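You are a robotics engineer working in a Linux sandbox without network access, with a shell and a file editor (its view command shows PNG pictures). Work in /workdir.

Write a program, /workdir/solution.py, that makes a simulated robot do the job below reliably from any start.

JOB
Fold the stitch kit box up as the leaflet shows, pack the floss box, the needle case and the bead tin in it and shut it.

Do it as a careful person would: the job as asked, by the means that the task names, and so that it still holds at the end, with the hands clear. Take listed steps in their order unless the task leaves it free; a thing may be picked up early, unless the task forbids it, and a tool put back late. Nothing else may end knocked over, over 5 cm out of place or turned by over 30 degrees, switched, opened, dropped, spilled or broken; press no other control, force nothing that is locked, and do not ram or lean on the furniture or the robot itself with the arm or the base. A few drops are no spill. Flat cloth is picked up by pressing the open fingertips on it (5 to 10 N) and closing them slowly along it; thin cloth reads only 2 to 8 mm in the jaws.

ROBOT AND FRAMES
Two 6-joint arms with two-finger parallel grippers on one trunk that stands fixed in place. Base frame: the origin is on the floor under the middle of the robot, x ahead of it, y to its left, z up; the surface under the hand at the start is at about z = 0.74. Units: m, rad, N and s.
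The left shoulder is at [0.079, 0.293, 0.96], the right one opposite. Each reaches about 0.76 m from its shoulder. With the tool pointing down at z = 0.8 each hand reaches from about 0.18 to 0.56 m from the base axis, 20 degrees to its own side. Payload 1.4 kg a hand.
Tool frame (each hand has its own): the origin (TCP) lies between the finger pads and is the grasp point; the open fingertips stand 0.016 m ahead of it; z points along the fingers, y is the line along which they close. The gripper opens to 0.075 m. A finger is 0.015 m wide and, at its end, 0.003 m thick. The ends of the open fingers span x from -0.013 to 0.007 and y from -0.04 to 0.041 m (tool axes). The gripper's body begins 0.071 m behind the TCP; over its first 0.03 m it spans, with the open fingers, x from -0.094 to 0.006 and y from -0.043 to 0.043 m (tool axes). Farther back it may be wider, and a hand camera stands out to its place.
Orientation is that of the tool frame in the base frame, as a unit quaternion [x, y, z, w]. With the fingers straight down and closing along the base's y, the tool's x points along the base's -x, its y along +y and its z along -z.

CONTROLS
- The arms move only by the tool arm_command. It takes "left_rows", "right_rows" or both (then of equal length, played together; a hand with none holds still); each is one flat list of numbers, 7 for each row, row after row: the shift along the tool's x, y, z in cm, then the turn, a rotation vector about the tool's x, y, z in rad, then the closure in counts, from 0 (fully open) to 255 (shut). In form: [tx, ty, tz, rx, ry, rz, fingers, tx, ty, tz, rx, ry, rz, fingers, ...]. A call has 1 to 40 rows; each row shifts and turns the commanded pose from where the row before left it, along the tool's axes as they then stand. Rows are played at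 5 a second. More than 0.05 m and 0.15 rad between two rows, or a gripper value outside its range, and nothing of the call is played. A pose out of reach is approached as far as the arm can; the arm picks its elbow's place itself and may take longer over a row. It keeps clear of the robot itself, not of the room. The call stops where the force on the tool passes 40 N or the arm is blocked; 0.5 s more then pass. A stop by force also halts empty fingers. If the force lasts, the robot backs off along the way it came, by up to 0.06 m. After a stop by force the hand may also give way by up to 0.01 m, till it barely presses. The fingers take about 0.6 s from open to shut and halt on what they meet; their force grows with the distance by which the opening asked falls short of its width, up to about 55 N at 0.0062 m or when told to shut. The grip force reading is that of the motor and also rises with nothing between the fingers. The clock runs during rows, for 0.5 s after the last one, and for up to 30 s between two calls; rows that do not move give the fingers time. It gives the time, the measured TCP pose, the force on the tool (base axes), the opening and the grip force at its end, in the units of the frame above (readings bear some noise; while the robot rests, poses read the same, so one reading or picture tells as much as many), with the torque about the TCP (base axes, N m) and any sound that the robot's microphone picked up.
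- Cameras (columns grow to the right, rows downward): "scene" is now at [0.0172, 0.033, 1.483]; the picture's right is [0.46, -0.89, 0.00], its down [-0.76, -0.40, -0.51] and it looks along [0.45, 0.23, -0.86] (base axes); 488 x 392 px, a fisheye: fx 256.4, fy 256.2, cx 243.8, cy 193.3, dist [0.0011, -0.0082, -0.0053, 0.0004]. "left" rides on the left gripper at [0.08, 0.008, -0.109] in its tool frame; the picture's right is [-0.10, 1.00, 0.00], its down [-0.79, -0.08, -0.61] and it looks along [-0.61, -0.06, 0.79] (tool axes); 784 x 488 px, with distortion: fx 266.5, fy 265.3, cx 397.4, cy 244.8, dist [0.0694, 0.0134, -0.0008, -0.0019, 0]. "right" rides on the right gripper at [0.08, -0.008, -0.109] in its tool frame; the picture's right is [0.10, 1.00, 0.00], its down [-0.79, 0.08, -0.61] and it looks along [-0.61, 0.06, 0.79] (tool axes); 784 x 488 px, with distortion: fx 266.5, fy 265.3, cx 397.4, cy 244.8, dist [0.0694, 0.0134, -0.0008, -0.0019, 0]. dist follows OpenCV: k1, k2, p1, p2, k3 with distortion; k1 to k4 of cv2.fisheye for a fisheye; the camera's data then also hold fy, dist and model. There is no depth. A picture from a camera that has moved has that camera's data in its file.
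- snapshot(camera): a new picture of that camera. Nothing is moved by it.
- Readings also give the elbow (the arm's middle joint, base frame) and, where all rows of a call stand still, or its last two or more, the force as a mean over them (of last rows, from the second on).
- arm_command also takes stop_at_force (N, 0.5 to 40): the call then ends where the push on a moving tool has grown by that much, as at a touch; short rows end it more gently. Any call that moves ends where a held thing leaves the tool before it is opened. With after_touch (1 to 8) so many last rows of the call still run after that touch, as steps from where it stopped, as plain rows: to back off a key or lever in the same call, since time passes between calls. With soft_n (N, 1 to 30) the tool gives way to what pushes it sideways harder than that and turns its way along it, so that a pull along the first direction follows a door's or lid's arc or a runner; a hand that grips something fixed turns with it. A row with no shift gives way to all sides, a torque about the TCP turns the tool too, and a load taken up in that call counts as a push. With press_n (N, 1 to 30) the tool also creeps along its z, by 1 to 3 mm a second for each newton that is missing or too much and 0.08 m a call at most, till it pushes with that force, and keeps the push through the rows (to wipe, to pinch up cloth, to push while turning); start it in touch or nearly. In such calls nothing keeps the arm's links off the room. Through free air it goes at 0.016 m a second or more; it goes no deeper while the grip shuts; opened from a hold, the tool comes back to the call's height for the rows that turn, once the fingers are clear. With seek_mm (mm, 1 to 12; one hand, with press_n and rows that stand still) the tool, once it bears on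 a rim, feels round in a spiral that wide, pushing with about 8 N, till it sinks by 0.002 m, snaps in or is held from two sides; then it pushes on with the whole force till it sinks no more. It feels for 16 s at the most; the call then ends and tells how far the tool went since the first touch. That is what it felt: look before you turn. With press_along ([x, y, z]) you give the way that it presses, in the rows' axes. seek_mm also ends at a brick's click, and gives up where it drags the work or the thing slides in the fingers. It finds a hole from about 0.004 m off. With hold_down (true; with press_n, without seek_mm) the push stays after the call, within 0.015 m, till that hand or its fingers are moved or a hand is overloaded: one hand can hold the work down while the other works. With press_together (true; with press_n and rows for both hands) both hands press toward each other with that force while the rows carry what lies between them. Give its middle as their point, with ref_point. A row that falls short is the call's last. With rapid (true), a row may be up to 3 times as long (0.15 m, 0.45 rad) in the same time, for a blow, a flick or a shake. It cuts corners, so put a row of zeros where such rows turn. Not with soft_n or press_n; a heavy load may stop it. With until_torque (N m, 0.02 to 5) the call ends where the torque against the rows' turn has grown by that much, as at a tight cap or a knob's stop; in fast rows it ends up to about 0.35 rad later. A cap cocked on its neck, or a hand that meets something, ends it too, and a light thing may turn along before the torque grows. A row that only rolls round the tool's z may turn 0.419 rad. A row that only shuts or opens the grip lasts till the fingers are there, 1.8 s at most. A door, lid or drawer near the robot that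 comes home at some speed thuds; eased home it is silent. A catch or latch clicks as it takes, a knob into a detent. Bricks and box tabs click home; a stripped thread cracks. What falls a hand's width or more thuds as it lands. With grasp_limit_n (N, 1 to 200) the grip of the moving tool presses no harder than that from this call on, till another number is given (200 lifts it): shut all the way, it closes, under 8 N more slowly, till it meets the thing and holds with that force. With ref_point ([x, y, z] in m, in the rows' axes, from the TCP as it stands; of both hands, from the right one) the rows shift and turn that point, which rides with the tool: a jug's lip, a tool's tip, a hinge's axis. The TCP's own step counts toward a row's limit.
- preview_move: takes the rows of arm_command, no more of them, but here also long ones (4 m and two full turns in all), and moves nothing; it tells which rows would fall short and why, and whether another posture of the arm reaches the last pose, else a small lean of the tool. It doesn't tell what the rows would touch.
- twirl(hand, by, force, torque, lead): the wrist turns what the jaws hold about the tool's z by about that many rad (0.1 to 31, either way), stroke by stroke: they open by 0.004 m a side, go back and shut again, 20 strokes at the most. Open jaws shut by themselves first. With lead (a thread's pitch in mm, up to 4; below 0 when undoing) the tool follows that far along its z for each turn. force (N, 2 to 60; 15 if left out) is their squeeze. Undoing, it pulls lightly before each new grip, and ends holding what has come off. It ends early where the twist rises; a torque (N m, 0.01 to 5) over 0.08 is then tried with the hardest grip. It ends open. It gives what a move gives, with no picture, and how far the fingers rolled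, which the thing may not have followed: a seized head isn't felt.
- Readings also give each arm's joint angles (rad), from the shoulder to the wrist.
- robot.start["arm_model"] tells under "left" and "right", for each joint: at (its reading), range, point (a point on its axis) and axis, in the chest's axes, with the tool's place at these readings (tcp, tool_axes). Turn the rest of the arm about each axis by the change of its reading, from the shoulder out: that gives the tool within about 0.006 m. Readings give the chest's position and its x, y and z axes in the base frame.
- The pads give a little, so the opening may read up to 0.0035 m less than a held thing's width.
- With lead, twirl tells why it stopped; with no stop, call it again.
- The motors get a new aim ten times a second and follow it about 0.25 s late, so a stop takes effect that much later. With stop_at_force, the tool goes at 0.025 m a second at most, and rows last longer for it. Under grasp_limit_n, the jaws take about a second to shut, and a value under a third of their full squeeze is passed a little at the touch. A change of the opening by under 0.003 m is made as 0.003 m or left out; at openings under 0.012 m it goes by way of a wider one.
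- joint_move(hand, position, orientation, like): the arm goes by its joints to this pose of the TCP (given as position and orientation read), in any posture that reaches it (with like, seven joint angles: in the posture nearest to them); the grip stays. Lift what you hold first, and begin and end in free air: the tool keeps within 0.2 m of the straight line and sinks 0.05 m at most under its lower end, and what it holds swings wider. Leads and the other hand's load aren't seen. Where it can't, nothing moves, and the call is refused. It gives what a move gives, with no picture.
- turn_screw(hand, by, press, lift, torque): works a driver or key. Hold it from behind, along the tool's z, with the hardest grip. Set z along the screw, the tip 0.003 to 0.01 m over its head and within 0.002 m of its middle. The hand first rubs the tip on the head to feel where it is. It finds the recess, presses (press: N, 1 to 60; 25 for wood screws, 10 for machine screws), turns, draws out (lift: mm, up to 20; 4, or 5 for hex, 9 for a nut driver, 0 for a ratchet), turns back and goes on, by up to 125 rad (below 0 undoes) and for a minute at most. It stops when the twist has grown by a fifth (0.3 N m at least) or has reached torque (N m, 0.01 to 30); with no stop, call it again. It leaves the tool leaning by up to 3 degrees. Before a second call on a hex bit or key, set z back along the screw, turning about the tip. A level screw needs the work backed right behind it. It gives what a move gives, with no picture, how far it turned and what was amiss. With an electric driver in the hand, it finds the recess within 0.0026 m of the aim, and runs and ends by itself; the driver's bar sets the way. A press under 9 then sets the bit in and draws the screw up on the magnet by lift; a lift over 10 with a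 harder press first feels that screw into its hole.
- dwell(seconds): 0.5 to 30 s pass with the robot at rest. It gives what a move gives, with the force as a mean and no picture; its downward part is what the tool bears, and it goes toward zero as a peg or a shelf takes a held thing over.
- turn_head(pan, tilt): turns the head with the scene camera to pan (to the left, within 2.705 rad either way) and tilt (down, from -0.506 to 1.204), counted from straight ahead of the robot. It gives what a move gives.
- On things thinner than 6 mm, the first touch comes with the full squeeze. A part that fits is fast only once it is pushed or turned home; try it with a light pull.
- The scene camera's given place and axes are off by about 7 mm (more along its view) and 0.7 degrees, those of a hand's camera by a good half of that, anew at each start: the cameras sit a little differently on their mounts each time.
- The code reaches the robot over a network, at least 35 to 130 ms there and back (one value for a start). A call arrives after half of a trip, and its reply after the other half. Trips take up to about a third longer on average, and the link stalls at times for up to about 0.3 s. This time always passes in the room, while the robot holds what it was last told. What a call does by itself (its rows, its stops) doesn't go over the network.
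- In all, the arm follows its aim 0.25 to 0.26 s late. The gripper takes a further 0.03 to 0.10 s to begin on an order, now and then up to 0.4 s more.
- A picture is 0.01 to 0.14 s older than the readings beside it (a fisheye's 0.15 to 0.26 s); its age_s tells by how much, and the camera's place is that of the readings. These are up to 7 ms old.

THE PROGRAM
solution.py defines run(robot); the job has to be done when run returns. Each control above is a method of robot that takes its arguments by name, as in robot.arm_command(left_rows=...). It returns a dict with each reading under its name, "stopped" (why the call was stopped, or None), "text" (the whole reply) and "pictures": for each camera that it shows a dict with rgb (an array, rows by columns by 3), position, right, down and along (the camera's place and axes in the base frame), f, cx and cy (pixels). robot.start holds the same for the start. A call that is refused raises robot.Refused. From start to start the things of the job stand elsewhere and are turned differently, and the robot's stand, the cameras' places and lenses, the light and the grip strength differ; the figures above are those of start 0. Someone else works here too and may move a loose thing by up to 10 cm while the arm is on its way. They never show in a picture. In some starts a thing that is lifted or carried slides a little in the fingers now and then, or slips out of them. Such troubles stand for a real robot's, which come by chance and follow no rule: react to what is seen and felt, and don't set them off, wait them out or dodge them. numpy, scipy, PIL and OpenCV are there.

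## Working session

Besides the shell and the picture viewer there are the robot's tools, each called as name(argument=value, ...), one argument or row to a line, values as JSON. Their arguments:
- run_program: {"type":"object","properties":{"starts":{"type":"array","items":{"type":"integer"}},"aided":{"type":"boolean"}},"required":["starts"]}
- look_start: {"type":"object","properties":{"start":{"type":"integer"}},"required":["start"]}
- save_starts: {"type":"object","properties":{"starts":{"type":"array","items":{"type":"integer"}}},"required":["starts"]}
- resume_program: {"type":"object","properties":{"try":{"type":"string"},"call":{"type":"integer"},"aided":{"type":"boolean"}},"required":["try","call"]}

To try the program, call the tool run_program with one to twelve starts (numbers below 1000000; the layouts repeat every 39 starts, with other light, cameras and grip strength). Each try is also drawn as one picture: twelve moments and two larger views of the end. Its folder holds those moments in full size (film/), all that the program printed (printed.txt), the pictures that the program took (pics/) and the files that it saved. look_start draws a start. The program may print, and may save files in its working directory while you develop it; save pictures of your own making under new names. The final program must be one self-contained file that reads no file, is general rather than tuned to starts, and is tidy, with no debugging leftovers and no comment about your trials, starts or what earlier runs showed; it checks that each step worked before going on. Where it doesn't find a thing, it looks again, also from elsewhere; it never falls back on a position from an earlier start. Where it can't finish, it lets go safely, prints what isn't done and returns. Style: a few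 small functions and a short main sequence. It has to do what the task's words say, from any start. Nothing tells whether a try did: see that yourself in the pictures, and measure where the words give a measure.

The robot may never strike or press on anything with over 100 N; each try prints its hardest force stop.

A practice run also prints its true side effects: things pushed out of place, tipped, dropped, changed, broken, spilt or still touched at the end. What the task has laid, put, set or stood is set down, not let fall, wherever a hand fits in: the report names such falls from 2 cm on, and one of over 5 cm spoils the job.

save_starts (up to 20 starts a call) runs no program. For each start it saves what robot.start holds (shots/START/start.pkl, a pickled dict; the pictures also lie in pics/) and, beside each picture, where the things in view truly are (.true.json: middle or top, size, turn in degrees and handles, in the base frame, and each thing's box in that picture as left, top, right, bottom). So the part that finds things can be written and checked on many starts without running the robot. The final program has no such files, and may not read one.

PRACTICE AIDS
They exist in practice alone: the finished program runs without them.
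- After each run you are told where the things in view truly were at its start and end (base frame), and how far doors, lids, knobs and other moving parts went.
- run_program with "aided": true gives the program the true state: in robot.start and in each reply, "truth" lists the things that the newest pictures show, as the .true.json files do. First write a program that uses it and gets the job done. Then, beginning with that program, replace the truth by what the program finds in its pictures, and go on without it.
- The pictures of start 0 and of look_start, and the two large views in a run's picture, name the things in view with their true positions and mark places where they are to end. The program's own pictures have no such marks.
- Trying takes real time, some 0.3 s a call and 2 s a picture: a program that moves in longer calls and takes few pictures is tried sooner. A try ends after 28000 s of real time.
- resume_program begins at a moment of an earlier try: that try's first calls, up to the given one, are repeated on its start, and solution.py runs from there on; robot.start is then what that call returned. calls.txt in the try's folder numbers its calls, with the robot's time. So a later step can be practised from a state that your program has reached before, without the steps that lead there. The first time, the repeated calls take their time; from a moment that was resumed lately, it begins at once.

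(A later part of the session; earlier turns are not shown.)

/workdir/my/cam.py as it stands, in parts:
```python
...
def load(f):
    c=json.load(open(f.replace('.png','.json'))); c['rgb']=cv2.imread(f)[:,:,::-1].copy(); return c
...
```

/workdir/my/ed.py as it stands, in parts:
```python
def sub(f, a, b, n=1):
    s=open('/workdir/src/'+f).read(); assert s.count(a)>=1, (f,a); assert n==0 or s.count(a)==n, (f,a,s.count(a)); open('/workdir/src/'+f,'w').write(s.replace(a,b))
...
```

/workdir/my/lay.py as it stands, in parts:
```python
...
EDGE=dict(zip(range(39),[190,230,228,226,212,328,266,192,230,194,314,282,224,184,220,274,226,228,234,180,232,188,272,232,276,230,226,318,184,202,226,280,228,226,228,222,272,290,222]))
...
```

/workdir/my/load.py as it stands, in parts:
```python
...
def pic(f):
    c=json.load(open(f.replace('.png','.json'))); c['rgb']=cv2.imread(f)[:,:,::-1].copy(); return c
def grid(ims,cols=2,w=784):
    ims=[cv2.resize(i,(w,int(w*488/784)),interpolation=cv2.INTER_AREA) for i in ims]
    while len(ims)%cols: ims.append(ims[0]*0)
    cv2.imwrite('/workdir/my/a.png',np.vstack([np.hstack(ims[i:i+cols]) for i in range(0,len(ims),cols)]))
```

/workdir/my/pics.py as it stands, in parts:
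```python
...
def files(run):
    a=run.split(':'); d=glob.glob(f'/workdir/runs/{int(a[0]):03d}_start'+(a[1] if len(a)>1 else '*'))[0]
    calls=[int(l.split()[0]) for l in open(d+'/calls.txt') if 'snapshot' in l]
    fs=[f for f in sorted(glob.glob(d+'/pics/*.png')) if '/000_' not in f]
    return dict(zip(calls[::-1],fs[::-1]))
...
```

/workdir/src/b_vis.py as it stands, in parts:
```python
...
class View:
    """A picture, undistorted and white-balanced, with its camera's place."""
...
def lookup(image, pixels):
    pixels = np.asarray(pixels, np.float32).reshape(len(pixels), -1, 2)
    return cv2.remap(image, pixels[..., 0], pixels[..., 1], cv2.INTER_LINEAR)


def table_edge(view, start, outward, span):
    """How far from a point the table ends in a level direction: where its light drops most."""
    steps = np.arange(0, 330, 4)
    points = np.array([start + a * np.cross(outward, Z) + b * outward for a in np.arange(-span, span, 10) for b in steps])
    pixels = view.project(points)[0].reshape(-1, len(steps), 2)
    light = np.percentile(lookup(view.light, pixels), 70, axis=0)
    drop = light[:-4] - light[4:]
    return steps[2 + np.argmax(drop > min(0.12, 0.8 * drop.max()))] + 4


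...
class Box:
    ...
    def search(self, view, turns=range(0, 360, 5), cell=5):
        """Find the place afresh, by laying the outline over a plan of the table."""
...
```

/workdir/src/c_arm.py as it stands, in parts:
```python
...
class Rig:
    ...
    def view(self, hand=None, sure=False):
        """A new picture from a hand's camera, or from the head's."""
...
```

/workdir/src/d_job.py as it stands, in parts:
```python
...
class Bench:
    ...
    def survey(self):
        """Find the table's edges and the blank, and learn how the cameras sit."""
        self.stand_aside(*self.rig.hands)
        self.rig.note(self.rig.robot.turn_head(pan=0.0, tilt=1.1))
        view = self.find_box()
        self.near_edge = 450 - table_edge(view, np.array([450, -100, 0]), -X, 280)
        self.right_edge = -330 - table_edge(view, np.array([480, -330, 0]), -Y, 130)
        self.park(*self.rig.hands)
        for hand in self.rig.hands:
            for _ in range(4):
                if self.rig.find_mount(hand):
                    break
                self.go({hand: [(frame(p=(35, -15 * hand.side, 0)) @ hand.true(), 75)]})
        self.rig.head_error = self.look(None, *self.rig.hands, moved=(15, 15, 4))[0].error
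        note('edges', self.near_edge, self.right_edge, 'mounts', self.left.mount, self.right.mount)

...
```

```bash
cd /workdir; cat src/e_items.py src/g_main.py src/dbg.py src/harness.py; cat my/r.sh my/lg.sh my/sum.sh my/ed.py
```

```text
# ---------------------------------------------------------------- the items
class Packer(Bench):
    """Moves the items out of the way, and later into the box, with the right hand."""

    picked_at = None  # the right hand's pose where it took up the item that it holds

    def withdraw(self):
        """Put back the item that is held, and take both hands clear."""
        if self.picked_at is not None and self.right.width > 12:
            self.go({self.right: [(raised(T, 65 - T[2, 3]), 0) for T in (self.right.true(), self.picked_at)]}, speed=20)
            self.set_down(self.picked_at)
        self.picked_at = None
        super().withdraw()

    def floor(self, place):
        """The height on which a thing stands there."""
        u, v, _ = self.in_box((*place[:2], 0))
        return CARD * (abs(u) < 86 and abs(v) < 72)

    def find_items(self, *items):
        """Find items from the head, or else with the right hand's camera from here and there."""
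        self.stand_aside(*self.rig.hands)
        view, lost = self.rig.view(), list(items)
        for spot in (self.box.place[:2], (400, -250), (520, -130), (330, -400), None):
            for item in lost[:]:
                place = item.find(view)
                if place is not None:
                    item.place = place
                    lost.remove(item)
            show_items(self, 'found', view)
            if not lost:
                return
            check(spot is not None, f'the {lost[0].name} is not seen')
            self.go({self.right: [(pose((*spot, 170), leaning(self.right.away(spot), 20)), 75)]}, speed=45)
            view = self.rig.view(self.right, sure=True)

    def hover(self, item, T, gap):
        """Go over an item, and make sure from there that it is still in its place."""
        over = raised(T, 60) @ frame(p=-60 * T[2, 0] * X)  # in line with the camera's view
        self.go({self.right: [(raised(over, 75), gap), (over, gap)]}, speed=45, turn=8)
        view = self.rig.view(self.right, sure=True)
        place = item.find(view, self.floor(item.place))
        show_items(self, f'hover {place} lean {np.degrees(np.arccos(-T[2, 2])):.0f}', view)
        check(place is not None and apart(place, item.place) < 25, f'the {item.name} is not where it was')
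        # The more the hand leans, the less its camera can be trusted.
        return frame(p=0.5 * T[2, 2] ** 4 * (place - item.place) * (1, 1, 0)) @ T

    def in_store(self, place, margin=0):
        """Whether a place is on the table, clear of the folding and in easy reach."""
        return (place[0] > max(295, self.near_edge + 25) + margin and self.right_edge + 20 + margin < place[1] < -248 - margin
                and np.linalg.norm(self.right.away(place)) < 490 - margin)

    def store_spot(self, item, nearest):
        """The best spot for an item, clear of the others, no nearer than an x."""
        def cost(spot):
            crowding = sum(max(0, 115 - apart(spot, other.place)) for other in self.items if other is not item)
            return 3 * crowding + 0.15 * apart(item.place, spot) + 0.5 * max(spot[1], -370) - 0.3 * abs(spot[0] - 425) + 5 * max(0, nearest - spot[0])

        return min([(x, y) for x in range(300, 560, 10) for y in range(-480, -240, 10) if self.in_store((x, y), 25)], key=cost)

    def grasp_pose(self, item):
        """The hand's pose for gripping an item across its width, or None if it is out of reach."""
        point = np.array([*item.place[:2], self.floor(item.place) + 5])
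        natural = np.cross(Z, unit(self.right.away(point)))

        def merit(closing):
            fingers = [point + s * (item.width / 2 + 16) * closing for s in (-1, 1)]
            room = min(apart(finger, other.place) - other.radius for finger in fingers for other in self.items if other is not item)
            return min(room, 15) + 30 * closing @ natural

        turns = [rot(Z, turn) @ natural for turn in range(-80, 81, 20)] if item.is_round else [rot(Z, item.place[2] + turn) @ Y for turn in (0, 180)]
        closing = max(turns, key=merit)
        for lean in (0, 12, -20, 24, 34, 41):
            T = pose(point, rot(closing, -lean) @ -Z, closing)
            if self.right.reaches(T) and self.right.reaches(raised(T, 55)):
                return T
        return None

    def draw_near(self, item):
        """Rake an item that can't be gripped where it lies toward the shoulder, with the shut fingers."""
        distance, out = np.linalg.norm(self.right.away(item.place)), unit(self.right.away(item.place))
        depth = (item.corners @ rot(Z, item.place[2]).T @ out).max()
        for beyond in np.arange(depth + 20, 0, -5):
            T = pose((*item.place[:2], 4) + beyond * out, leaning(out, np.clip((distance + beyond - 430) / 5.5, 20, 58)), out)
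            if self.right.reaches(T):
                break
        start = self.hover(item, T, 0)
        end = frame(p=-np.clip(distance - 480, 60, 130) * out) @ start
        self.go({self.right: [(start, 0), (start, 0, -3 * Z), (end, 0, -3 * Z - 2 * out)]}, speed=10)
        show(self, f'to {end[:3, 3]}', self.right, world=True, snap=True)
        end = frame(end[:3, :3], self.right.tip() + 10 * out)
        self.go({self.right: [(end, 0), (raised(end, 110), 0)]}, speed=15)

    def pick_up(self, item):
        """Grip and lift an item; gives the hand's pose at the grip."""
        for _ in range(5):
            T = self.grasp_pose(item)
            if T is not None:
                break
            self.draw_near(item)
            self.find_items(item)
        check(T is not None, f'the {item.name} is out of reach')
        gap = item.width + 28
        T = self.hover(item, T, gap)
        self.go({self.right: [(raised(T, 25), gap), (T, gap, -3.5 * Z), (T, gap, -3.5 * Z), (T, gap), (T, 0)]}, speed=12, wait=4, grasp_limit_n=20)
        show(self, 'grasped', self.right, world=True)
        check(12 < self.right.width < item.width + 8, f'the {item.name} is not in the fingers')
        self.picked_at = T
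        self.go({self.right: [(raised(T, 30), 0)]}, speed=12, laden=True)
        return T

    def set_down(self, T):
        check(self.right.width > 12, 'the item has slipped out')
        self.go({self.right: [(raised(T, 30), 0), (T, 0), (T, 0, -3 * Z)]}, speed=10, wait=1, laden=True)
        show(self, 'down', self.right)
        gap, self.picked_at = self.right.width + 12, None
        self.go({self.right: [(T, gap)] * 4 + [(raised(T, 85), gap)]}, speed=15)

    def clear_place(self):
        """Put the items that are in the way, or hard to reach, aside on the right."""
        for _ in range(6):
            self.find_items(*self.items)
            waiting = [item for item in self.items if not self.in_store(item.place)]
            if not waiting:
                return
            item = min(waiting, key=lambda item: apart(item.place, (400, -380)))
            lean = np.degrees(np.arcsin(self.pick_up(item)[2, 0]))
            spot = self.store_spot(item, 320 - 3 * lean)
            closing = np.cross(Z, unit(self.right.away(spot)))
            T = pose((*spot, 5), rot(closing, lean) @ -Z, closing)
            self.go({self.right: [(raised(T, 30), 0)]}, speed=25, laden=True)
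            self.set_down(T)
        raise Setback('the items are still in the way')

    def in_box(self, points):
        return apply(np.linalg.inv(flat_frame(*self.box.place)), points)

    def is_packed(self, item):
        """Whether an item lies near its place in the box, clear of where the lid's wings and flap go."""
        corners = self.in_box(apply(flat_frame(*item.place), item.corners))
        return abs(corners[:, 0]).max() < 79 and abs(corners[:, 1] - 6).max() < 60 and apart(corners.mean(0), item.slot) < 16

    def pack(self, item):
        """Set an item down at its place in the box."""
        if self.grip is not None or apart(self.box.place, PACKING) > 25:
            self.shift(PACKING)
            self.set_free()
        self.find_items(item)
        lean = np.degrees(np.arcsin(self.pick_up(item)[2, 0]))

        def over(u, v, height):
            return flat_frame(*self.box.place) @ pose((u, v, height + 5), rot(Y, lean) @ -Z)

        u, v = item.slot
        way = [over(u, v, 60)] if self.floor(item.place) else [over(u, -140, 60), over(u, v, 60)]
        self.go({self.right: [(T, 0) for T in way]}, speed=20, laden=True)
        view = self.look(self.right)[0]
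        held = item.find(view, self.right.tip()[2] - 5)
        show_items(self, f'held {held} {self.right.tip()}', view)
        if held is not None:
            u += 0.7 * np.clip((self.right.tip() - held) @ rot(Z, self.box.place[2]) @ X, -25, 25)
        self.go({self.right: [(over(u, v, 56), 0)]}, laden=True)
        lag = (u, v) - self.in_box(self.right.tip())[:2]
        note('lag', lag)
        self.set_down(over(*(u, v) + 0.6 * lag, CARD))
        view = self.look(self.right)[0]
        place = item.find(view, CARD)
        show_items(self, f'packed {place}', view)
        check(place is not None, f'the {item.name} is not seen in the box')
        item.place = place
        check(self.is_packed(item), f'the {item.name} lies askew')


# ---------------------------------------------------------------- the job
def steps(job):
    floss_box, needle_case, bead_tin = job.items
    return [('look over the table', job.survey),
            ('make room', job.clear_place),
            ('fold up the left side', job.fold_side, -1),
            ('fold up the right side', job.fold_side, 1),
            ('fold in the right front ear', job.fold_front_ear, 1),
            ('fold in the left front ear', job.fold_front_ear, -1),
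            ('fold the front over the ears', job.fold_front),
            ('fold in the right back ear', job.fold_back_ear, 1),
            ('fold in the left back ear', job.fold_back_ear, -1),
            ('fold up the back', job.fold_back),
            ('fold in the right wing', job.fold_wing, 1),
            ('fold in the left wing', job.fold_wing, -1),
            ('fold in the flap', job.fold_flap),
            ('pack the floss box', job.pack, floss_box),
            ('pack the needle case', job.pack, needle_case),
            ('pack the bead tin', job.pack, bead_tin),
            ('shut the lid', job.shut_lid)]


def attempt(job, what, step, *arguments):
    """Do a step; after a setback let go, look for the box and begin the step again."""
    for again in range(4):
        try:
            if again:
                job.recover()
            step(*arguments)
            job.in_work = {}
            return True
        except (Setback, job.rig.robot.Refused) as trouble:
            print(f'Setback ({what}): {trouble}')
    return False


def run(robot):
    job = Job(robot)
    to_do = steps(job)
    while to_do and attempt(job, *to_do[0]):
        to_do.pop(0)
    attempt(job, 'take the hands clear', job.withdraw)
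    print('Not done: ' + '; '.join(step[0] for step in to_do) if to_do else 'The box is folded, packed and shut.')


TRUE_NAMES = {'front': 'front wall', 'top': 'wall top', 'inner': 'inner wall', 'back': 'back wall', 'lid': 'lid', 'flap': 'lid flap'}
for _s, _n in ((-1, 'left'), (1, 'right')):
    TRUE_NAMES.update({('side', _s): _n + ' side', ('front ear', _s): _n + ' front ear', ('back ear', _s): _n + ' back ear', ('wing', _s): _n + ' lid wing'})
SHORT = {k: ''.join(w[0] for w in v.split()).upper() for k, v in TRUE_NAMES.items()}
SHORT['base'] = 'T'; SHORT['lid'] = 'LID'; SHORT['flap'] = 'FL'
np.set_printoptions(precision=1, suppress=True, linewidth=200)


def overlay(view, box):
    im = np.clip(view.rgb[:, :, ::-1] * 210, 0, 255).astype(np.uint8).copy()
    for name, T in box.frames().items():
        pts = np.array([(*p, CARD) for p in PANELS[name][3]])
        for a, b in zip(pts, np.roll(pts, -1, 0)):
            px, q = view.project(apply(T, a + (b - a) * np.linspace(0, 1, 12)[:, None]))
            px = px[q[:, 2] > 15]
            if len(px) > 1:
                cv2.polylines(im, [(px * 16).astype(np.int32)], False, (0, 255, 0), 1, cv2.LINE_AA, 4)
    return im


class Spy:
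    """Wraps the robot: keeps the truth, prints odd lines."""
    def __init__(self, robot):
        self._r = robot; self.start = robot.start; self.Refused = robot.Refused; self.truth = {}; self.n = 0; self.t = 0; self.note(robot.start)
    def note(self, r):
        for t in r.get('truth', []): self.truth[t['name']] = t
        self.seen = {t['name'] for t in r.get('truth', [])}; self.t = r.get('time_s', self.t)
    def __getattr__(self, k):
        f = getattr(self._r, k)
        def call(**kw):
            r = f(**kw); self.n += 1; self.note(r); self.last = r
            if k == 'snapshot': self.pic = self.n
            if k not in ('snapshot', 'preview_move'):
                odd = [l for l in r['text'].split('\n') if not l.startswith(('left_', 'right_', 'time_s', 'chest', 'head', 'left joints', 'right joints', 'truth', 'stops so far'))]
                if odd: print(f'   >>{self.n}', ' | '.join(odd)[:300])
            return r
        return call
    def state(self):
        self.locked = self.truth.get('stitch kit box back wall', {'now': 0})['now'] > 5
        if 'stitch kit box' not in self.truth: return ''
        b = self.truth['stitch kit box']; o = f"box{np.array(b['centre']) * 1000 - [0, 0, 740]} {b['yaw']:.0f} t{b['tilt']:.0f}"
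        for k, n in TRUE_NAMES.items():
            t = self.truth.get('stitch kit box ' + n)
            if t and abs(t['now']) > 0.9 and not (self.locked and k not in ('back', 'lid', 'flap') and k[0] != 'wing' and abs(t['now'] - 90) < 5): o += f" {SHORT[k]}{t['now']:.{int(k in ('front', 'top', 'inner'))}f}" + ('' if t['name'] in self.seen else '?')
        return o
    def things(self):
        B = np.linalg.inv(flat_frame(*self.box().place)) if 'stitch kit box' in self.truth else None; o = ''
        for n in ('floss box', 'needle case', 'bead tin'):
            t = self.truth.get(n)
            if not t: continue
            p = np.array(t['centre']) * 1000 - [0, 0, 740]; yaw = t['yaw']; tag = ''
            if B is not None and abs(apply(B, p)[:2]).max() < 100: p = apply(B, p); yaw -= self.box().place[2]; tag = 'uv'
            o += f" {n[0]}{tag}{p.round().astype(int)}{wrap(2 * yaw) / 2:.0f}" + (f"t{t['tilt']:.0f}" if t['tilt'] > 2 else '') + ('' if n in self.seen else '?')
        return o
    def box(self):
        b = self.truth['stitch kit box']; B = Box([b['centre'][0] * 1000, b['centre'][1] * 1000, b['yaw']])
        for k, n in TRUE_NAMES.items(): B.folds[k] = self.truth.get('stitch kit box ' + n, {'now': 0})['now']
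        return B


def show(job, tag, *hands, world=False, snap=False):
    spy = job.rig.robot
    if snap and SNAP: spy.snapshot(camera='scene')
    o = f'{spy.n:3d} {tag:9s} t{spy.t:.0f}'
    B = np.linalg.inv(flat_frame(*spy.box().place)) if 'stitch kit box' in spy.truth and not world else np.eye(4)
    for h in hands:
        o += f" {h.name[0]}{apply(B, h.tip())} F{(B[:3, :3] @ -h.force).round().astype(int)}" + (f" w{h.width:.0f}" if h.width > 1 else '')
    print(o, '|', spy.things() if world or tag == 'down' else spy.state())


def note(*a):
    print('    note', *a)


def show_items(job, tag, view):
    spy = job.rig.robot
    print(f'{spy.n:3d} {tag}', *[f'{i.name[0]}{i.place}' for i in job.items if tag == 'found'], '|', spy.things())


def seen(job, cameras, views, support, loose, extra=''):
    spy = job.rig.robot; o = f'{spy.n:3d} look n{support} {job.box.place} {extra}'
    for k in loose or {}: o += f' {SHORT[k]}{job.box.folds[k]:.0f}'
    for i, (h, v) in enumerate(zip(cameras, views)):
        if h or job.rig.head_error is None: o += f" {h.name[0] if h else 'h'}{v.error.round().astype(int)} m{job.box.missing(v):.2f}"
        im = overlay(v, job.box)
        cv2.imwrite(f'fit{spy.n - len(views) + 1 + i:03d}.jpg', cv2.rotate(im, cv2.ROTATE_180) if h else im[170:620, 128:848])
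    print(o, '|', spy.state())


def run(robot):
    import pickle, sys, traceback, os
    out = sys.stdout; sys.stdout = open('log.txt', 'w', buffering=1); first = 0
    if RESUME:
        d = pickle.load(open(RESUME, 'rb')); first = d['step'] + 1 if FIRST is None else FIRST
        j = Job.__new__(Job); j.__dict__.update(d['job']); j.rig = Rig.__new__(Rig); j.rig.__dict__.update(d['rig'])
        j.rig.robot = Spy(robot); j.rig.robot.n = d['n']; j.rig.robot.truth = {**d['truth'], **j.rig.robot.truth}
        hs = []
        for hd in d['hands']:
            h = Hand.__new__(Hand); h.__dict__.update(hd); hs.append(h)
        j.left, j.right = j.rig.left, j.rig.right = j.rig.hands = hs
        j.box = Box((0, 0, 0)); j.box.__dict__.update(d['box'])
        j.items = make_items()
        for i in j.items: i.place = d['items'][i.name]
    else:
        j = Job(Spy(robot))
    try:
        for k, st in list(enumerate(steps(j)))[first:LAST + 1]:
            print('=====', k, st[0]); ok = attempt(j, *st); spy = j.rig.robot
            d = dict(job={k: v for k, v in j.__dict__.items() if k not in ('rig', 'left', 'right', 'box', 'items')}, rig={k: v for k, v in j.rig.__dict__.items() if k not in ('robot', 'left', 'right', 'hands')},
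                     hands=[h.__dict__ for h in j.rig.hands], box=j.box.__dict__, n=spy.n, truth=spy.truth, step=k, items={i.name: i.place for i in j.items})
            pickle.dump(d, open(f's{k}.pkl', 'wb'))
            print('#####', k, 'call', spy.n, f't{spy.t:.0f}', ok, spy.state())
            if not ok: break
        if not ok or k == 16:
            attempt(j, 'clear', j.withdraw); spy.snapshot(camera='scene'); print('END', spy.state(), spy.things())
    except Exception:
        traceback.print_exc(file=sys.stdout); print('CRASH', file=out)
    sys.stdout = out
#!/bin/bash
# r.sh RUN_startK/sN|None LAST [SNAP [FIRST [EXP]]]
cd /workdir; R=None; [ "$1" != None ] && R="'/workdir/$(ls runs/$1.pkl)'"
(cat src/[a-g]_*.py src/dbg.py; echo "RESUME=$R; LAST=${2:-16}; SNAP=${3:-1}; FIRST=${4:-None}"; cat src/harness.py $5) > solution.py; python3 -m pyflakes solution.py 2>/dev/null; python3 -c "import ast;ast.parse(open('solution.py').read())"
#!/bin/bash
# lg.sh RUN[_startK] [from-step [to-step]] : short log
cat /workdir/runs/$1*/log.txt | awk -v a=${2:-0} -v b=${3:-99} '/^=====/{k=$2} /^Setback/{n++} /^=====/{n=0} k>=a&&k<=b&&(n<'${N:-2}'||/^(Setback|###|END)/)' | awk '/>>.*out of reach/{c++; if(c>1)next} !/>>/{c=0} {print}' | sed -E 's/ (LS|RS|LFE|RFE|LBE|RBE)(8[4-9]|9[0-3])\??//g; s/ [LR][FB]E-[1234][0-9]\??//g; s/ +/ /g; s/\[ /[/g; s/\. / /g; s/\.\]/]/g; s/ m0.0[0-3]//g; s/ t0//; s/ out of reach, approached as far as the arm can: row [0-9]*//; s/; the commanded pose is now the measured one//; s/ \(1 is at the shoulder\)//; s/ FL-1\??//' | cut -c1-${W:-170}
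#!/bin/bash
# sum.sh RUN : setbacks and end state of each start
for d in /workdir/runs/$1*; do echo "-- $(basename $d) $(grep '^#####' $d/log.txt | tail -1 | cut -d' ' -f2-6)"; grep -E "^Setback|Traceback|Error|^END" $d/log.txt | sed -E 's/ +/ /g; s/^Setback //' | uniq -c | cut -c6-230; done
def sub(f, a, b, n=1):
    s=open('/workdir/src/'+f).read(); assert s.count(a)>=1, (f,a); assert n==0 or s.count(a)==n, (f,a,s.count(a)); open('/workdir/src/'+f,'w').write(s.replace(a,b))
def cut(f, a, b, new):
    s=open('/workdir/src/'+f).read(); i=s.index(a); j=s.index(b,i) if b else len(s); open('/workdir/src/'+f,'w').write(s[:i]+new+s[j:])
```

```bash
cd /workdir; cat my/xa.py; ls runs | tail -15; cat runs/061*/log.txt | cut -c1-330 | head -60; cat my/lay.py | head -40; cat my/load.py
```

```text
def run(robot):
    rig = Rig(robot); h = rig.right; L = open('log.txt', 'w')
    def P(*a): print(*a, file=L, flush=True)
    def raw(steps):
        r = rig.note(robot.arm_command(right_rows=h.rows(steps)))
        P('  ', [l for l in r['text'].split('\n') if not l.startswith(('left_', 'right_', 'time_s', 'chest', 'head', 'truth'))], 'aim', h.aim[:3, 3], 'read', h.read[:3, 3], h.force)
        return r
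    def line(T, n): return [(blend(h.aim, T, s), 0) for s in np.linspace(0, 1, n + 1)[1:]]
    A = pose((330, -60, 60))
    r = raw(line(A, 12)); P(list(r))
    raw(line(pose((330, -60, -45)), 8))
    P('into the body under load')
    B = pose((170, -60, -45))
    rows = line(B, 16); a0 = h.aim
    P(robot.preview_move(right_rows=h.rows(rows))); h.aim = a0
    raw(rows)
    raw([(h.aim, 0)] * 3)
    raw(line(raised(h.aim, 105), 8))
    P('joint move')
    T = A @ np.linalg.inv(TIP)
    r = rig.note(robot.joint_move(hand='right', position=list((T[:3, 3] + TABLE_Z * Z) / 1000), orientation=list(Rotation.from_matrix(T[:3, :3]).as_quat()), like=list(r['right_joint angles'])))
    P(r['time_s'], r['stopped'], h.read[:3, 3]); h.aim = A
    raw([(h.aim, 0)] * 3)
    raw(line(pose((330, -60, -45)), 8))
    raw(line(A, 8))
058_start9
059_start0
059_start10
059_start23
059_start28
059_start29
059_start5
060_start13
060_start2
060_start21
060_start26
060_start27
060_start28
060_start35
061_start28
   ["right joints allow a turn about the tool's z of: [1.396, -2.793]"] aim [330. -60.  60.] read [327.6 -62.3  61.5] [-3.9 -4.1 -0.2]
['stopped', 'text', 'time_s', 'left_position', 'left_orientation', 'left_ft_force', 'left_wrist_torque', 'left_grip_width', 'left_gripper_force', 'left_joint angles', 'left_elbow', 'right_position', 'right_orientation', 'right_ft_force', 'right_wrist_torque', 'right_grip_width', 'right_gripper_force', 'right_joint angles', 'righ
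   ["right joints allow a turn about the tool's z of: [1.396, -2.793]"] aim [330. -60. -45.] read [331.5 -58.4  -1.1] [-3.4 -5.4 23.7]
into the body under load
{'stopped': None, 'text': "right hand would fall short: row 7, 8, 9, 10, 11, 12, 13, 14, 15, 16 (row 7: the arm would meet the robot's body; short by 0.006 m and 0.0 rad; no clear posture reaches the last pose from here)", 'right hand would fall short': "row 7, 8, 9, 10, 11, 12, 13, 14, 15, 16 (row 7: the arm would meet the robo
   ["right hand out of reach, approached as far as the arm can: row 7 (row 7: the arm would meet the robot's body; short by 0.006 m and 0.0 rad)", "right joints allow a turn about the tool's z of: [1.222, -2.967]"] aim [170. -60. -45.] read [328.1 -61.   -2.8] [ 5.6 -8.3 27.1]
   ["right joints allow a turn about the tool's z of: [1.222, -2.967]"] aim [170. -60. -45.] read [328.  -61.1  -2.8] [ 6.6 -9.1 26.7]
   ["right joints allow a turn about the tool's z of: [1.222, -2.967]"] aim [170. -60.  60.] read [266.5 -63.1  56.6] [ 1.1 -0.2 -3. ]
joint move
11.9 None [329.4 -62.1  60.5]
   ["right joints allow a turn about the tool's z of: [1.396, -2.793]"] aim [330. -60.  60.] read [329.7 -61.7  60.7] [-3.3 -1.   0.3]
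   ["right joints allow a turn about the tool's z of: [1.396, -2.793]", 'stops so far: 1, the hardest at 40 N', 'stopped in row 7 (right hand): the force on the tool passed its limit at 40 N (the readings are from after the stop); the commanded pose is now the measured one'] aim [330. -60. -45.] read [331.9 -59.5   0. ] [1.4 1.5
   ["right joints allow a turn about the tool's z of: [1.396, -2.793]", 'stops so far: 1, the hardest at 40 N'] aim [330. -60.  60.] read [329.5 -60.8 101. ] [ 1.6  1.1 -1. ]
import json,glob,numpy as np,pickle
EDGE=dict(zip(range(39),[190,230,228,226,212,328,266,192,230,194,314,282,224,184,220,274,226,228,234,180,232,188,272,232,276,230,226,318,184,202,226,280,228,226,228,222,272,290,222]))
def truth(s):
    T={}
    for f in glob.glob(f'/workdir/shots/{s}/pics/*.true.json'):
        d=json.load(open(f)); d=d if isinstance(d,list) else d.get('things',d)
        for t in d: T[t['name']]=t
    return T
if __name__=='__main__':
  for s in range(39):
    T=truth(s); b=T['stitch kit box']; c=np.array(b['centre'][:2]); a=np.radians(b['yaw']); R=np.array([[np.cos(a),-np.sin(a)],[np.sin(a),np.cos(a)]])
    o=f"{s:2d} e{EDGE[s]} box{(c*1000).round().astype(int)} {b['yaw']:5.0f} "
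    for n in('floss box','needle case','bead tin','leaflet'):
        if n in T:
            p=np.array(T[n]['centre'][:2]); o+=f" {n[:1]}{(p*1000).round().astype(int)}"+(f"uv{((p-c)@R*1000).round().astype(int)}" if n!='leaflet' else f"{T[n].get('yaw',0):.0f}")
    print(o)
import json,glob,pickle,sys,time
for _f in ('a_geom','b_vis','dbg'): exec(open(f'/workdir/src/{_f}.py').read())
sys.path.insert(0,'/workdir/my')
import lay
def pic(f):
    c=json.load(open(f.replace('.png','.json'))); c['rgb']=cv2.imread(f)[:,:,::-1].copy(); return c
def grid(ims,cols=2,w=784):
    ims=[cv2.resize(i,(w,int(w*488/784)),interpolation=cv2.INTER_AREA) for i in ims]
    while len(ims)%cols: ims.append(ims[0]*0)
    cv2.imwrite('/workdir/my/a.png',np.vstack([np.hstack(ims[i:i+cols]) for i in range(0,len(ims),cols)]))
```

```bash
cd /workdir; grep -h ">>" runs/06*/log.txt runs/059*/log.txt | sed -E 's/>>[0-9]+//; s/[0-9]+(\.[0-9]+)?/N/g' | sort | uniq -c | sort -rn | head -30 | cut -c1-330
```

```text
     32     right hand out of reach, approached as far as the arm can: row N (row N: the arm would meet the robot's body; short by N m and N rad)
     27     left hand out of reach, approached as far as the arm can: row N (row N: the arm would meet the other arm; short by N m and N rad)
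     14     stopped in row N (right hand): the held thing left the tool; the commanded pose is now the measured one
     10     heard: click, click
      9     stopped in row N (right hand): the force on the tool passed its limit at N N (the readings are from after the stop); the commanded pose is now the measured one
```

```bash
cd /workdir; cat my/pics.py; for s in $(seq 0 38); do echo -n "$s: "; grep -l "note edges" runs/*_start$s/log.txt 2>/dev/null | tail -2 | xargs -n1 dirname 2>/dev/null | xargs -n1 basename 2>/dev/null | tr '\n' ' '; echo; done | paste - - - ; ls runs/060_start26/pics | head; head -8 runs/060_start26/calls.txt | cut -c1-150
```

```text
import sys,glob,cv2,numpy as np
# pics.py RUN cols n1 n2 ... : program pictures by call number (scene ones are cropped)
def files(run):
    a=run.split(':'); d=glob.glob(f'/workdir/runs/{int(a[0]):03d}_start'+(a[1] if len(a)>1 else '*'))[0]
    calls=[int(l.split()[0]) for l in open(d+'/calls.txt') if 'snapshot' in l]
    fs=[f for f in sorted(glob.glob(d+'/pics/*.png')) if '/000_' not in f]
    return dict(zip(calls[::-1],fs[::-1]))
if __name__=='__main__':
    F=files(sys.argv[1]); cols=int(sys.argv[2]); W={1:784,2:700,3:500,4:380}[cols]; ims=[]
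    for n in sys.argv[3:]:
        f=F[int(n)]; im=cv2.imread(f)
        im=im[110:280,110:382] if 'scene' in f else cv2.rotate(im,cv2.ROTATE_180)
        im=cv2.resize(im,(W,W*488//784),interpolation=cv2.INTER_CUBIC if 'scene' in f else cv2.INTER_AREA); cv2.putText(im,n+' '+f.split('_')[-1][:-4],(5,18),0,0.6,(0,255,255),2); ims.append(im)
    while len(ims)%cols: ims.append(ims[0]*0)
    cv2.imwrite('/workdir/my/a.png',np.vstack([np.hstack(ims[i:i+cols]) for i in range(0,len(ims),cols)]))
0: 058_start0 059_start0 	1: 	2: 060_start2 
3: 	4: 	5: 058_start5 059_start5 
6: 	7: 	8: 
9: 054_start9 058_start9 	10: 058_start10 059_start10 	11: 
12: 	13: 060_start13 	14: 
15: 	16: 	17: 
18: 	19: 053_start19 054_start19 	20: 
21: 060_start21 	22: 	23: 058_start23 059_start23 
24: 	25: 	26: 060_start26 
27: 060_start27 	28: 059_start28 060_start28 	29: 058_start29 059_start29 
30: 	31: 	32: 
33: 	34: 058_start34 	35: 060_start35 
36: 	37: 	38: 
000_left.json
000_left.png
000_right.json
000_right.png
000_scene.json
000_scene.png
003_scene.json
003_scene.png
005_left.json
005_left.png
1 3.4 s arm_command
2 4.6 s turn_head
3 4.7 s snapshot
4 8.2 s arm_command
5 8.3 s snapshot
6 8.5 s snapshot
7 8.7 s snapshot
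8 9.0 s snapshot
```

```bash
cd /workdir; cat > my/te.py <<'E'
exec(open('/workdir/my/load.py').read())
from pics import files
import re
ims=[]
for d in sorted(glob.glob('/workdir/runs/0[4-6]*_start*')):
    r,s=re.search(r'(\d+)_start(\d+)',d).groups(); s=int(s)
    try: cl=open(d+'/calls.txt').read().split('\n')
    except: continue
    if 'turn_head' not in cl[1]: continue
    try: f=files(f'{r}:{s}')[3]
    except: continue
    if not f.endswith('003_scene.png'): continue
    v=View(pic(f))
    print(r,s,lay.EDGE[s%39],450-table_edge(v,np.array([450,-100,0]),-X,280), -330 - table_edge(v, np.array([480, -330, 0]), -Y, 130))
    if (r,s) in (('060',26),('059',23),('059',5),('060',2)): ims.append(cv2.imread(f))
grid(ims,2,640)
E
python3 my/te.py
```

```text
053 19 180 194 -566
053 5 328 334 -398
054 19 180 194 -566
054 29 202 202 -498
054 5 328 334 -398
054 9 194 202 -598
058 0 190 202 -438
058 10 314 318 -402
058 23 232 394 -602
058 28 184 190 -390
058 29 202 202 -498
058 34 228 230 -446
058 5 328 334 -398
058 9 194 202 -598
059 0 190 202 -438
059 10 314 318 -402
059 23 232 394 -602
059 28 184 190 -390
059 29 202 202 -498
059 5 328 334 -398
060 13 184 190 -398
060 2 228 230 -546
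060 21 188 190 -558
060 26 226 426 -530
060 27 318 330 -510
060 28 184 186 -394
060 35 222 230 -450
```

View /workdir/my/a.png

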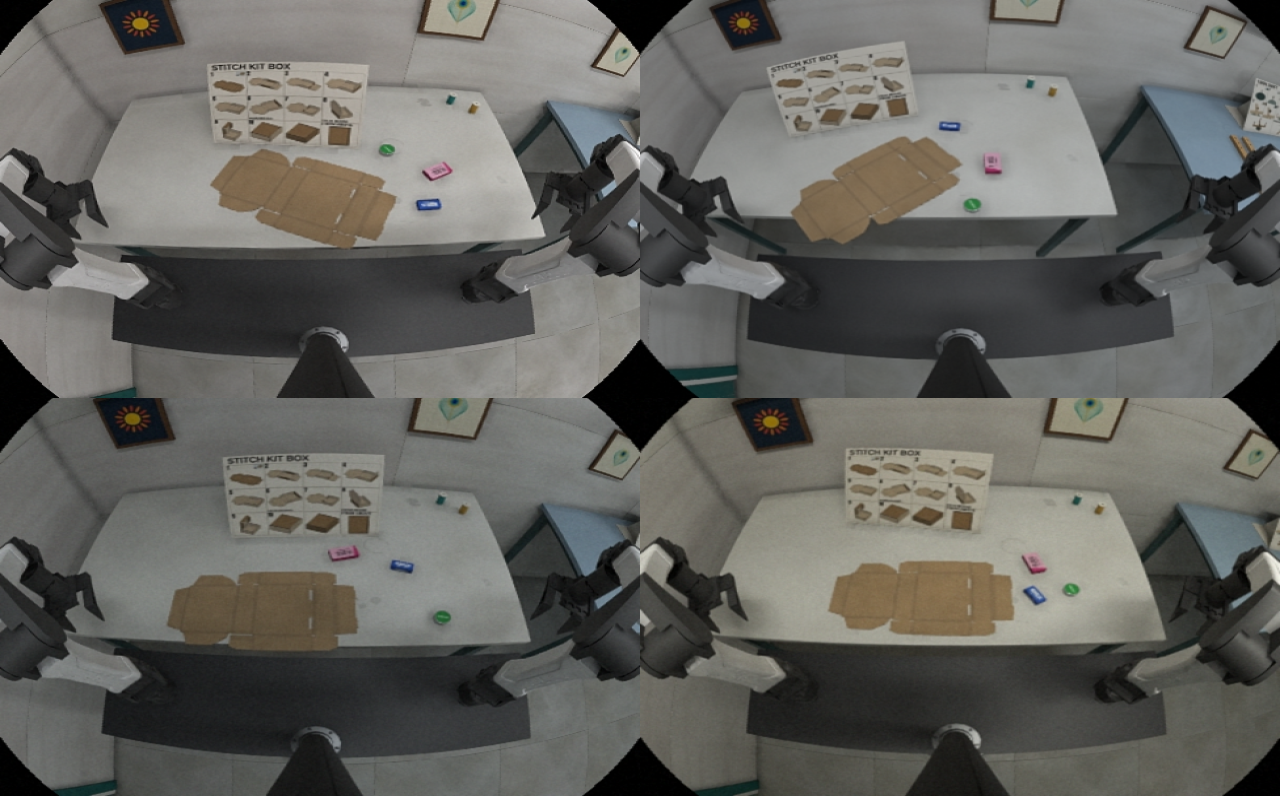

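```bash
cd /workdir; cat > /tmp/e.py <<'E'
exec(open('/workdir/my/ed.py').read())
sub('b_vis.py',"light = np.percentile(lookup(view.light, pixels), 70, axis=0)","light = np.percentile(lookup(view.light, pixels), 85, axis=0)")
sub('d_job.py',"np.array([450, -100, 0]), -X, 280)","np.array([450, 0, 0]), -X, 380)")
E
python3 /tmp/e.py; sed -i 's/np.array(\[450,-100,0\]),-X,280/np.array([450,0,0]),-X,380/' my/te.py; python3 my/te.py | paste - - -; W=220 N=3 my/lg.sh 060_start27 2 6 | head -120
```

```text
053 19 180 194 -566	053 5 328 334 -398	054 19 180 194 -562
054 29 202 202 -498	054 5 328 334 -398	054 9 194 202 -598
058 0 190 202 -438	058 10 314 318 -402	058 23 232 230 -602
058 28 184 190 -390	058 29 202 202 -498	058 34 228 230 -450
058 5 328 334 -398	058 9 194 202 -598	059 0 190 202 -438
059 10 314 318 -402	059 23 232 230 -602	059 28 184 190 -390
059 29 202 202 -498	059 5 328 334 -398	060 13 184 190 -398
060 2 228 230 -546	060 21 188 190 -558	060 26 226 234 -530
060 27 318 330 -514	060 28 184 186 -390	060 35 222 230 -450
===== 2 fold up the left side
 46 look n118 [449.9 146.7 4.6] l[-3 -1 0 0 1 1] | box[454 148 1] 4
 47 dragged t107 l[78.7 105.5 3 ] F[-2 4 -4] r[-84.2 -155.1 -2.4] F[4 -9 -6] | box[423 2 2] 74
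 49 look n344 [422.8 3.5 74.8] share 0.88 | box[424 3 2] 74
 51 look n181 [421.9 2.6 75 ] l[-1 0 -1 0 1 1] | box[424 3 2] 74
 52 dragged t114 l[106.1 99.2 2.8] F[-2 0 -4] r[-101.7 -117.1 1.2] F[1 -2 -3] | box[440 -5 1] 86 LID-1
 54 look n363 [438.5 -4.7 86.5] share 0.92 | box[440 -6 2] 86 LID-1
 57 look n135 [438.5 -7.7 86.3] l[-1 3 -1 0 1 1] | box[440 -6 2] 86 LID-1
 60 look n136 [438.6 -8 87.1] r[1 0 -1 1 -3 -3] | box[440 -6 1] 86 LID-1
 61 in t129 r[-102.3 1.5 2.3] F[13 -4 -4] w60 l[21.3 3 2.1] F[-4 3 -19] | box[440 -6 1] 86 LID-1
 63 up 60 t134 r[-82.9 0.7 42.4] F[10 0 -5] w60 l[20.3 3 1.9] F[-6 0 -18] | box[440 -5 1] 86 LID-1 LS56
 66 under t141 r[-123.2 1.8 7.9] F[1 -6 -1] | box[440 -5 1] 86 LID-1 LS28
 67 over 31 2 t143 r[-118.1 1.4 18.7] F[0 0 3] | box[440 -5 1] 86 LID-1 LS41
 68 over 52 2 t144 r[-109.5 1.4 26.8] F[2 -2 2] | box[440 -5 1] 86 LID-1 LS55
 69 over 70 3 t145 r[-100.7 1.6 31.8] F[4 2 3] | box[440 -5 1] 86 LID-1 LS69
 70 over 98 4 t146 r[-85 1.2 35.3] F[3 -2 2] | box[440 -5 1] 86 LID-1 LS94
 71 over 122 4 t148 r[-69.6 -0.1 33 ] F[3 0 -2] | box[440 -5 1] 86 LID-1 LS118
 72 over 141 5 t149 r[-59.9 0.3 25.6] F[4 -1 -5] | box[440 -5 1] 86 LID-1 LS136 LFE-2 LBE-2
 73 over 145 6 t151 r[-58.2 0.2 23.1] F[6 -2 -10] | box[440 -5 1] 86 LID-1 LS140 LFE-9 LBE-9
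 74 over 148 8 t152 r[-57.4 0.3 21.2] F[5 -2 -10] | box[440 -5 1] 86 LID-1 LS142
 75 over 150 10 t153 r[-57 0.2 20 ] F[7 -3 -10] | box[440 -5 1] 86 LID-1 LS144
 81 look n505 [437.6 -5.3 86.9] l[-1 6 -2 0 1 2] r[0 1 -1 0 0 -2] | box[440 -5 1] 86 LID-1
##### 2 call 81 t164 True box[440 -5 1] 86 LID-1
===== 3 fold up the right side
 84 look n107 [439.3 -7.3 87.9] r[-2 3 3 2 -1 -2] | box[440 -5 1] 86 LID-1
 87 look n142 [439.3 -6.1 87.3] l[0 3 -2 -1 0 2] | box[440 -5 1] 86 LID-1
 88 in t178 l[97.4 5.8 0.8] F[-12 -6 -5] w61 r[-24.4 7.4 2.4] F[8 -2 -19] | box[440 -5 1] 86 LID-1
 90 up 38 t184 l[90.5 5.4 28.1] F[-12 -1 -2] w61 r[-23.6 7.3 2.4] F[6 0 -20] | box[440 -6 1] 86 LID-1 RS33
 91 up 38 t186 l[90.3 5.4 28.2] F[-13 -1 -2] w61 r[-23.6 7.3 2.4] F[7 -1 -20] | box[440 -6 1] 86 LID-1 RS33
 >>92 left hand (row 2: the arm would meet the other arm; short by 0.003 m and 0.0 rad)
Setback (fold up the right side): a hand cannot get there
103 look n320 [440.3 -4.6 86.6] share 0.90 | box[440 -5 1] 86 LID-1 RS16
106 look n605 [438 -5.1 86.6] RS14 l[-1 -1 -1 -1 1 1] r[4 1 -1 0 -3 -4] | box[440 -5 1] 86 LID-1 RS16
109 look n101 [439.9 -6.8 87.3] r[1 2 3 1 -1 -3] | box[440 -5 1] 86 LID-1 RS16
111 look n74 [439.5 -8.2 86.7] RS14 l[0 1 -2 0 1 2] | box[440 -5 1] 86 LID-1 RS16
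113 under t218 l[36.2 -9.2 20.2] F[0 7 5] | box[440 -5 1] 86 LID-1 RS16
114 over 144 2 t219 l[34.9 -13.1 36.6] F[1 2 1] | box[440 -5 1] 86 LID-1 RS16
115 over 159 0 t222 l[-23.6 -10.6 43.5] F[-2 -4 -3] | box[440 -5 1] 86 LID-1 RS16
121 look n394 [438.8 -5 86.5] RS12 r[0 4 2 1 -1 -4] l[0 1 -2 0 1 2] | box[440 -5 2] 86 LID-1 RS16
Setback (fold up the right side): the side springs back
125 look n306 [439.9 -4.7 86.5] share 0.90 | box[440 -5 2] 86 LID-1 RS16
128 look n507 [439.8 -4.7 86.5] RS11 l[1 -1 -1 0 1 1] r[-1 -1 0 0 0 0] m0.04 | box[440 -5 2] 86 LID-1 RS16
131 look n89 [438.9 -6.9 88.3] r[1 2 3 1 -1 -2] | box[440 -5 2] 86 LID-1 RS16
134 look n125 [438.4 -8.9 87.2] l[1 1 -2 0 1 2] | box[440 -5 1] 86 LID-1 RS16
 >>135 left hand (row 11: the arm would meet the other arm; short by 0.006 m and 0.017 rad)
136 in t261 l[23.8 -8.3 12.4] F[-2 -3 -3] w60 r[-25 6.3 1.3] F[6 -3 -19] | box[440 -4 1] 86 LID-1 RS16
138 up 132 t267 l[13.9 -6.5 43.3] F[-1 1 1] w60 r[-24.6 6.3 1.3] F[6 0 -18] | box[440 -4 1] 86 LID-1 RS16
141 under t274 l[125.5 -1 1.9] F[-4 2 1] | box[440 -4 1] 86 LID-1 RS16
142 over 16 2 t275 l[121.4 -1.1 12.8] F[-5 2 1] | box[440 -4 1] 86 LID-1 RS30
143 over 35 4 t276 l[113.6 -1.2 23.8] F[-4 3 2] | box[440 -4 1] 86 LID-1 RS45
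144 over 65 5 t278 l[97.4 -1.1 34.7] F[-5 0 2] | box[440 -4 1] 86 LID-1 RS71
145 over 98 5 t279 l[76.7 -1 36 ] F[-3 3 -1] | box[440 -4 1] 86 LID-1 RS104
146 over 126 4 t281 l[60.7 -0.7 30.6] F[-4 -2 -2] | box[440 -4 1] 86 LID-1 RS130
147 over 137 4 t282 l[55.7 -0.9 25.8] F[-7 2 -5] | box[440 -4 1] 86 LID-1 RS139 RFE-7 RBE-7
148 over 142 6 t284 l[54.4 -0.7 22.7] F[-6 0 -10] | box[440 -4 1] 86 LID-1 RS142
149 over 145 9 t285 l[53.8 -0.3 21.1] F[-7 -2 -12] | box[440 -4 1] 86 LID-1 RS144
150 over 148 11 t286 l[52.7 -0.6 19.2] F[-8 -2 -13] | box[440 -4 1] 86 LID-1 RS147
151 over 152 13 t287 l[51.3 -0.3 17.4] F[-8 3 -11] | box[440 -4 1] 86 LID-1 RS151
157 look n480 [438.9 -3.5 86.6] RS94 r[-2 4 3 2 -1 -4] l[-1 0 -1 0 1 1] | box[440 -4 1] 86 LID-1 RS94
##### 3 call 157 t298 True box[440 -4 1] 86 LID-1 RS94
===== 4 fold in the right front ear
160 look n85 [438.1 -5.4 86.9] l[0 2 -1 0 1 1] | box[440 -4 1] 86 LID-1? RS94
161 gripped t309 l[85.5 -1.8 17 ] F[0 -1 -1] w2 | box[441 2 2] 86 LID-1
162 slid t315 l[86 -5.4 17.1] F[4 -2 -2] w2 | box[398 69 2] 0
165 look n374 [395 68.5 0.5] l[-3 1 -1 1 1 0] | box[398 69 2] 0
167 look n116 [397.3 69.4 0.2] l[-4 0 -1 0 1 0] | box[398 69 2] 0
168 gripped t323 l[82.9 50.3 20.4] F[-1 1 -1] w2 | box[407 68 1] 0 RBE-8
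170 look n73 [400.6 69 1.3] r[-4 3 5 2 1 -3] | box[407 68 2] 0 RBE-8
171 ear -9 t332 r[57.4 -37.9 40.4] F[5 3 -1] | box[407 69 2] 0 RFE149 RBE-7
175 look n457 [404.5 67.8 0.9] r[-1 5 5 3 0 -3] | box[407 69 1] 0 RBE-7
##### 4 call 176 t341 True box[407 69 1] 0
===== 5 fold in the left front ear
178 look n137 [404.2 66.5 0.4] l[-3 1 1 0 1 1] m0.05 | box[407 69 1] 0
179 gripped t348 l[-90.5 47.5 18.6] F[1 -1 -1] w2 | box[413 68 2] -1 LBE-6
181 look n159 [407.6 66.9 1.6] r[-4 3 0 2 -1 -2] m0.05 | box[413 68 2] -1 LBE-6
182 ear -8 t356 r[-73 -48 33.2] F[3 4 -1] | box[417 69 2] 0 LFE158 LBE-6
186 look n457 [414.3 68.4 1.1] r[-3 6 0 1 -2 -3] | box[416 69 2] 0 LBE-6
##### 5 call 187 t364 True box[416 69 2] 0 LBE-7
===== 6 fold the front over the ears
190 look n92 [412.7 67.5 1 ] l[0 2 0 0 1 1] | box[416 69 2] 0 LBE-7
191 gripped t372 l[-87.5 0.6 16.3] F[0 0 0] w2 | box[415 68 2] 0 LBE-7
192 slid t374 l[-89.1 -0.5 15.9] F[-5 2 -3] w2 | box[401 60 3] -1 t1 LBE-7
195 look n348 [397.9 59.4 -0.6] l[-3 2 -1 1 1 1] | box[401 60 2] -1 LBE-7
198 look n124 [397.6 58.6 -0.6] l[-2 2 -1 0 1 1] | box[401 60 2] -1 LBE-7
201 look n124 [396.4 59.1 -0.2] r[-1 4 0 1 -2 -4] | box[401 60 1] -1 LBE-7
202 in t391 r[-3.8 -137.9 3.4] F[3 13 -5] w60 l[1.4 20.1 0.1] F[0 -7 -21] | box[401 60 1] -1 LBE-7
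204 up 56 t397 r[-2.4 -81.9 59.1] F[1 4 -2] w60 l[1.3 20.1 0.1] F[0 -8 -20] | box[401 60 1] -1 FW5.8 WT84.3 IW12.1 LBE-7
207 f70 t407 r[-2 -74.8 53.3] F[1 4 -1] | box[401 60 1] -1 FW41.1 WT96.2 IW8.9 LBE-7
210 look n332 [397.5 59.3 -0.5] FW25 l[0 2 4 -1 1 1] | box[401 60 1] -1 FW17.0 WT49.1 IW1.8 LBE-7
211 roll t414 r[-2.8 -81 41.5] F[-2 3 2] w58 | box[401 60 1] -1 FW34.9 WT49.2 LBE-7
212 roll t417 r[-6.6 -82.6 15.4] F[2 7 -2] w42 | box[401 60 1] -1 FW38.0 WT48.6 LBE-7
213 roll t419 r[-7.5 -92.9 11.8] F[5 8 -11] w35 | box[401 60 1] -1 FW41.4 WT52.2 LBE-7
214 gap24 t423 r[-7 -90.9 19.3] F[-1 4 -3] w23 | box[401 60 1] -1 FW52.3 WT52.9 LBE-7
 >>215 stopped in row 5 (right hand): the held thing left the tool
 >>216 stopped in row 7 (right hand): the held thing left the tool
217 gap14 t429 r[-6.2 -85.6 24.8] F[0 4 -6] w14 | box[400 59 1] -1 FW66.1 WT44.5 LBE-7
218 hook t436 r[-8.6 -136.1 25 ] F[-7 -11 1] w27 l[0.3 27 1.9] F[0 8 -22] | box[400 59 1] -1 FW14.4 WT59.1 IW3.4 LBE-7
219 hook t440 r[-9.4 -137.2 11.8] F[1 -2 -17] w27 l[0.5 26.6 1.6] F[0 4 -24] | box[400 59 1] -1 WT70.3 IW7.6 LBE-7
220 hook t444 r[-10.4 -131.3 11.6] F[7 10 -8] w28 l[1.2 25.4 1.6] F[-2 1 -26] | box[400 59 1] -1 WT71.4 IW5.3 LBE-7
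 note locked 94608.96 sprung 100707.875 clicks 0
Setback (fold the front over the ears): the front springs open
229 look n231 [396.5 97.4 -0.6] share 0.89 | box[401 99 2] -1 FW18.4? WT49.1? IW1.9 LBE-7
232 look n717 [396.8 99.2 -0.6] FW15 WT24 IW36 l[-6 -6 1 1 0 2] r[4 -1 0 0 -1 -4] | box[401 99 2] -1 FW18.4? WT49.1? IW1.9 LBE-7
235 look n101 [396 96 0.1] l[-3 -1 -1 2 1 2] | box[401 99 2] -1 FW18.4 WT49.1 IW1.9 LBE-7
236 gripped t471 l[-90.5 -1.4 15.7] F[1 -1 0] w2 | box[397 99 2] -1 FW17.9 WT49.0 IW1.8 LBE-7
237 slid t472 l[-91 -2.4 14.5] F[1 -3 -5] w2 | box[391 69 5] -1 t3 FW17.9 WT49.0 IW1.8 LBE-7
240 look n336 [389 68.1 -0.1] l[-2 2 -1 2 1 1] | box[392 69 2] -1 FW17.7 WT49.0 IW1.8 LBE-7
243 look n124 [389.1 68.6 -0.2] l[-2 1 -3 1 0 1] | box[392 69 2] -1 FW17.7 WT49.0 IW1.8 LBE-7
246 look n119 [388.9 66.1 0.3] r[3 1 1 1 -1 -3] | box[392 69 1] -1 FW17.7 WT49.0 IW1.8 LBE-7
247 in t490 r[6.2 -90.4 8.1] F[3 6 -7] w61 l[-4.6 22.3 -1.9] F[-2 -4 -17] | box[392 69 1] -1 FW13.2 WT56.8 IW3.1 LBE-7
249 up 58 t496 r[6 -74.2 48.4] F[1 1 2] w61 l[-4.8 22.2 -2 ] F[-1 -5 -19] | box[392 69 1] -1 FW53.0 WT48.9 IW1.7 LBE-7
252 f70 t505 r[-0.4 -71.7 51.8] F[-3 2 1] | box[392 69 1] -1 FW85.1 WT52.2 LBE-8
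255 look n387 [388.5 69.5 -0.1] FW41 l[-1 1 0 0 -1 1] | box[392 69 1] -1 FW40.4 WT49.3 LBE-8
256 roll t511 r[-3.1 -71.6 46 ] F[3 1 0] w58 | box[392 69 1] -1 FW76.3 WT61.1 IW2.5 LBE-8
257 roll t514 r[-4.1 -56.2 30.6] F[5 7 -5] w41 | box[392 69 1] -1 FW90.5 WT96.9 IW12.8 LFE94 LBE-8
 >>258 stopped in row 7 (right hand): the held thing left the tool
259 roll t518 r[-3.3 -60.7 4.9] F[3 4 -10] w33 | box[391 68 1] -1 FW90.2 WT97.5 IW51.6 LBE-8
260 gap24 t522 r[-3.1 -63.4 6.1] F[-1 1 0] w26 | box[391 68 1] -1 FW89.2 WT95.6 IW63.1 LBE-8
261 gap14 t524 r[-3.1 -69.9 6.1] F[-2 1 0] w15 | box[391 69 1] -1 FW89.2 WT72.3 IW100.2 LBE-8
262 hook t531 r[-0.7 -89.9 11.3] F[-2 -14 3] w28 l[-4.6 28.5 -1.9] F[0 8 -22] | box[391 68 1] -1 FW89.9 WT72.2 IW107.9 LBE-8
```

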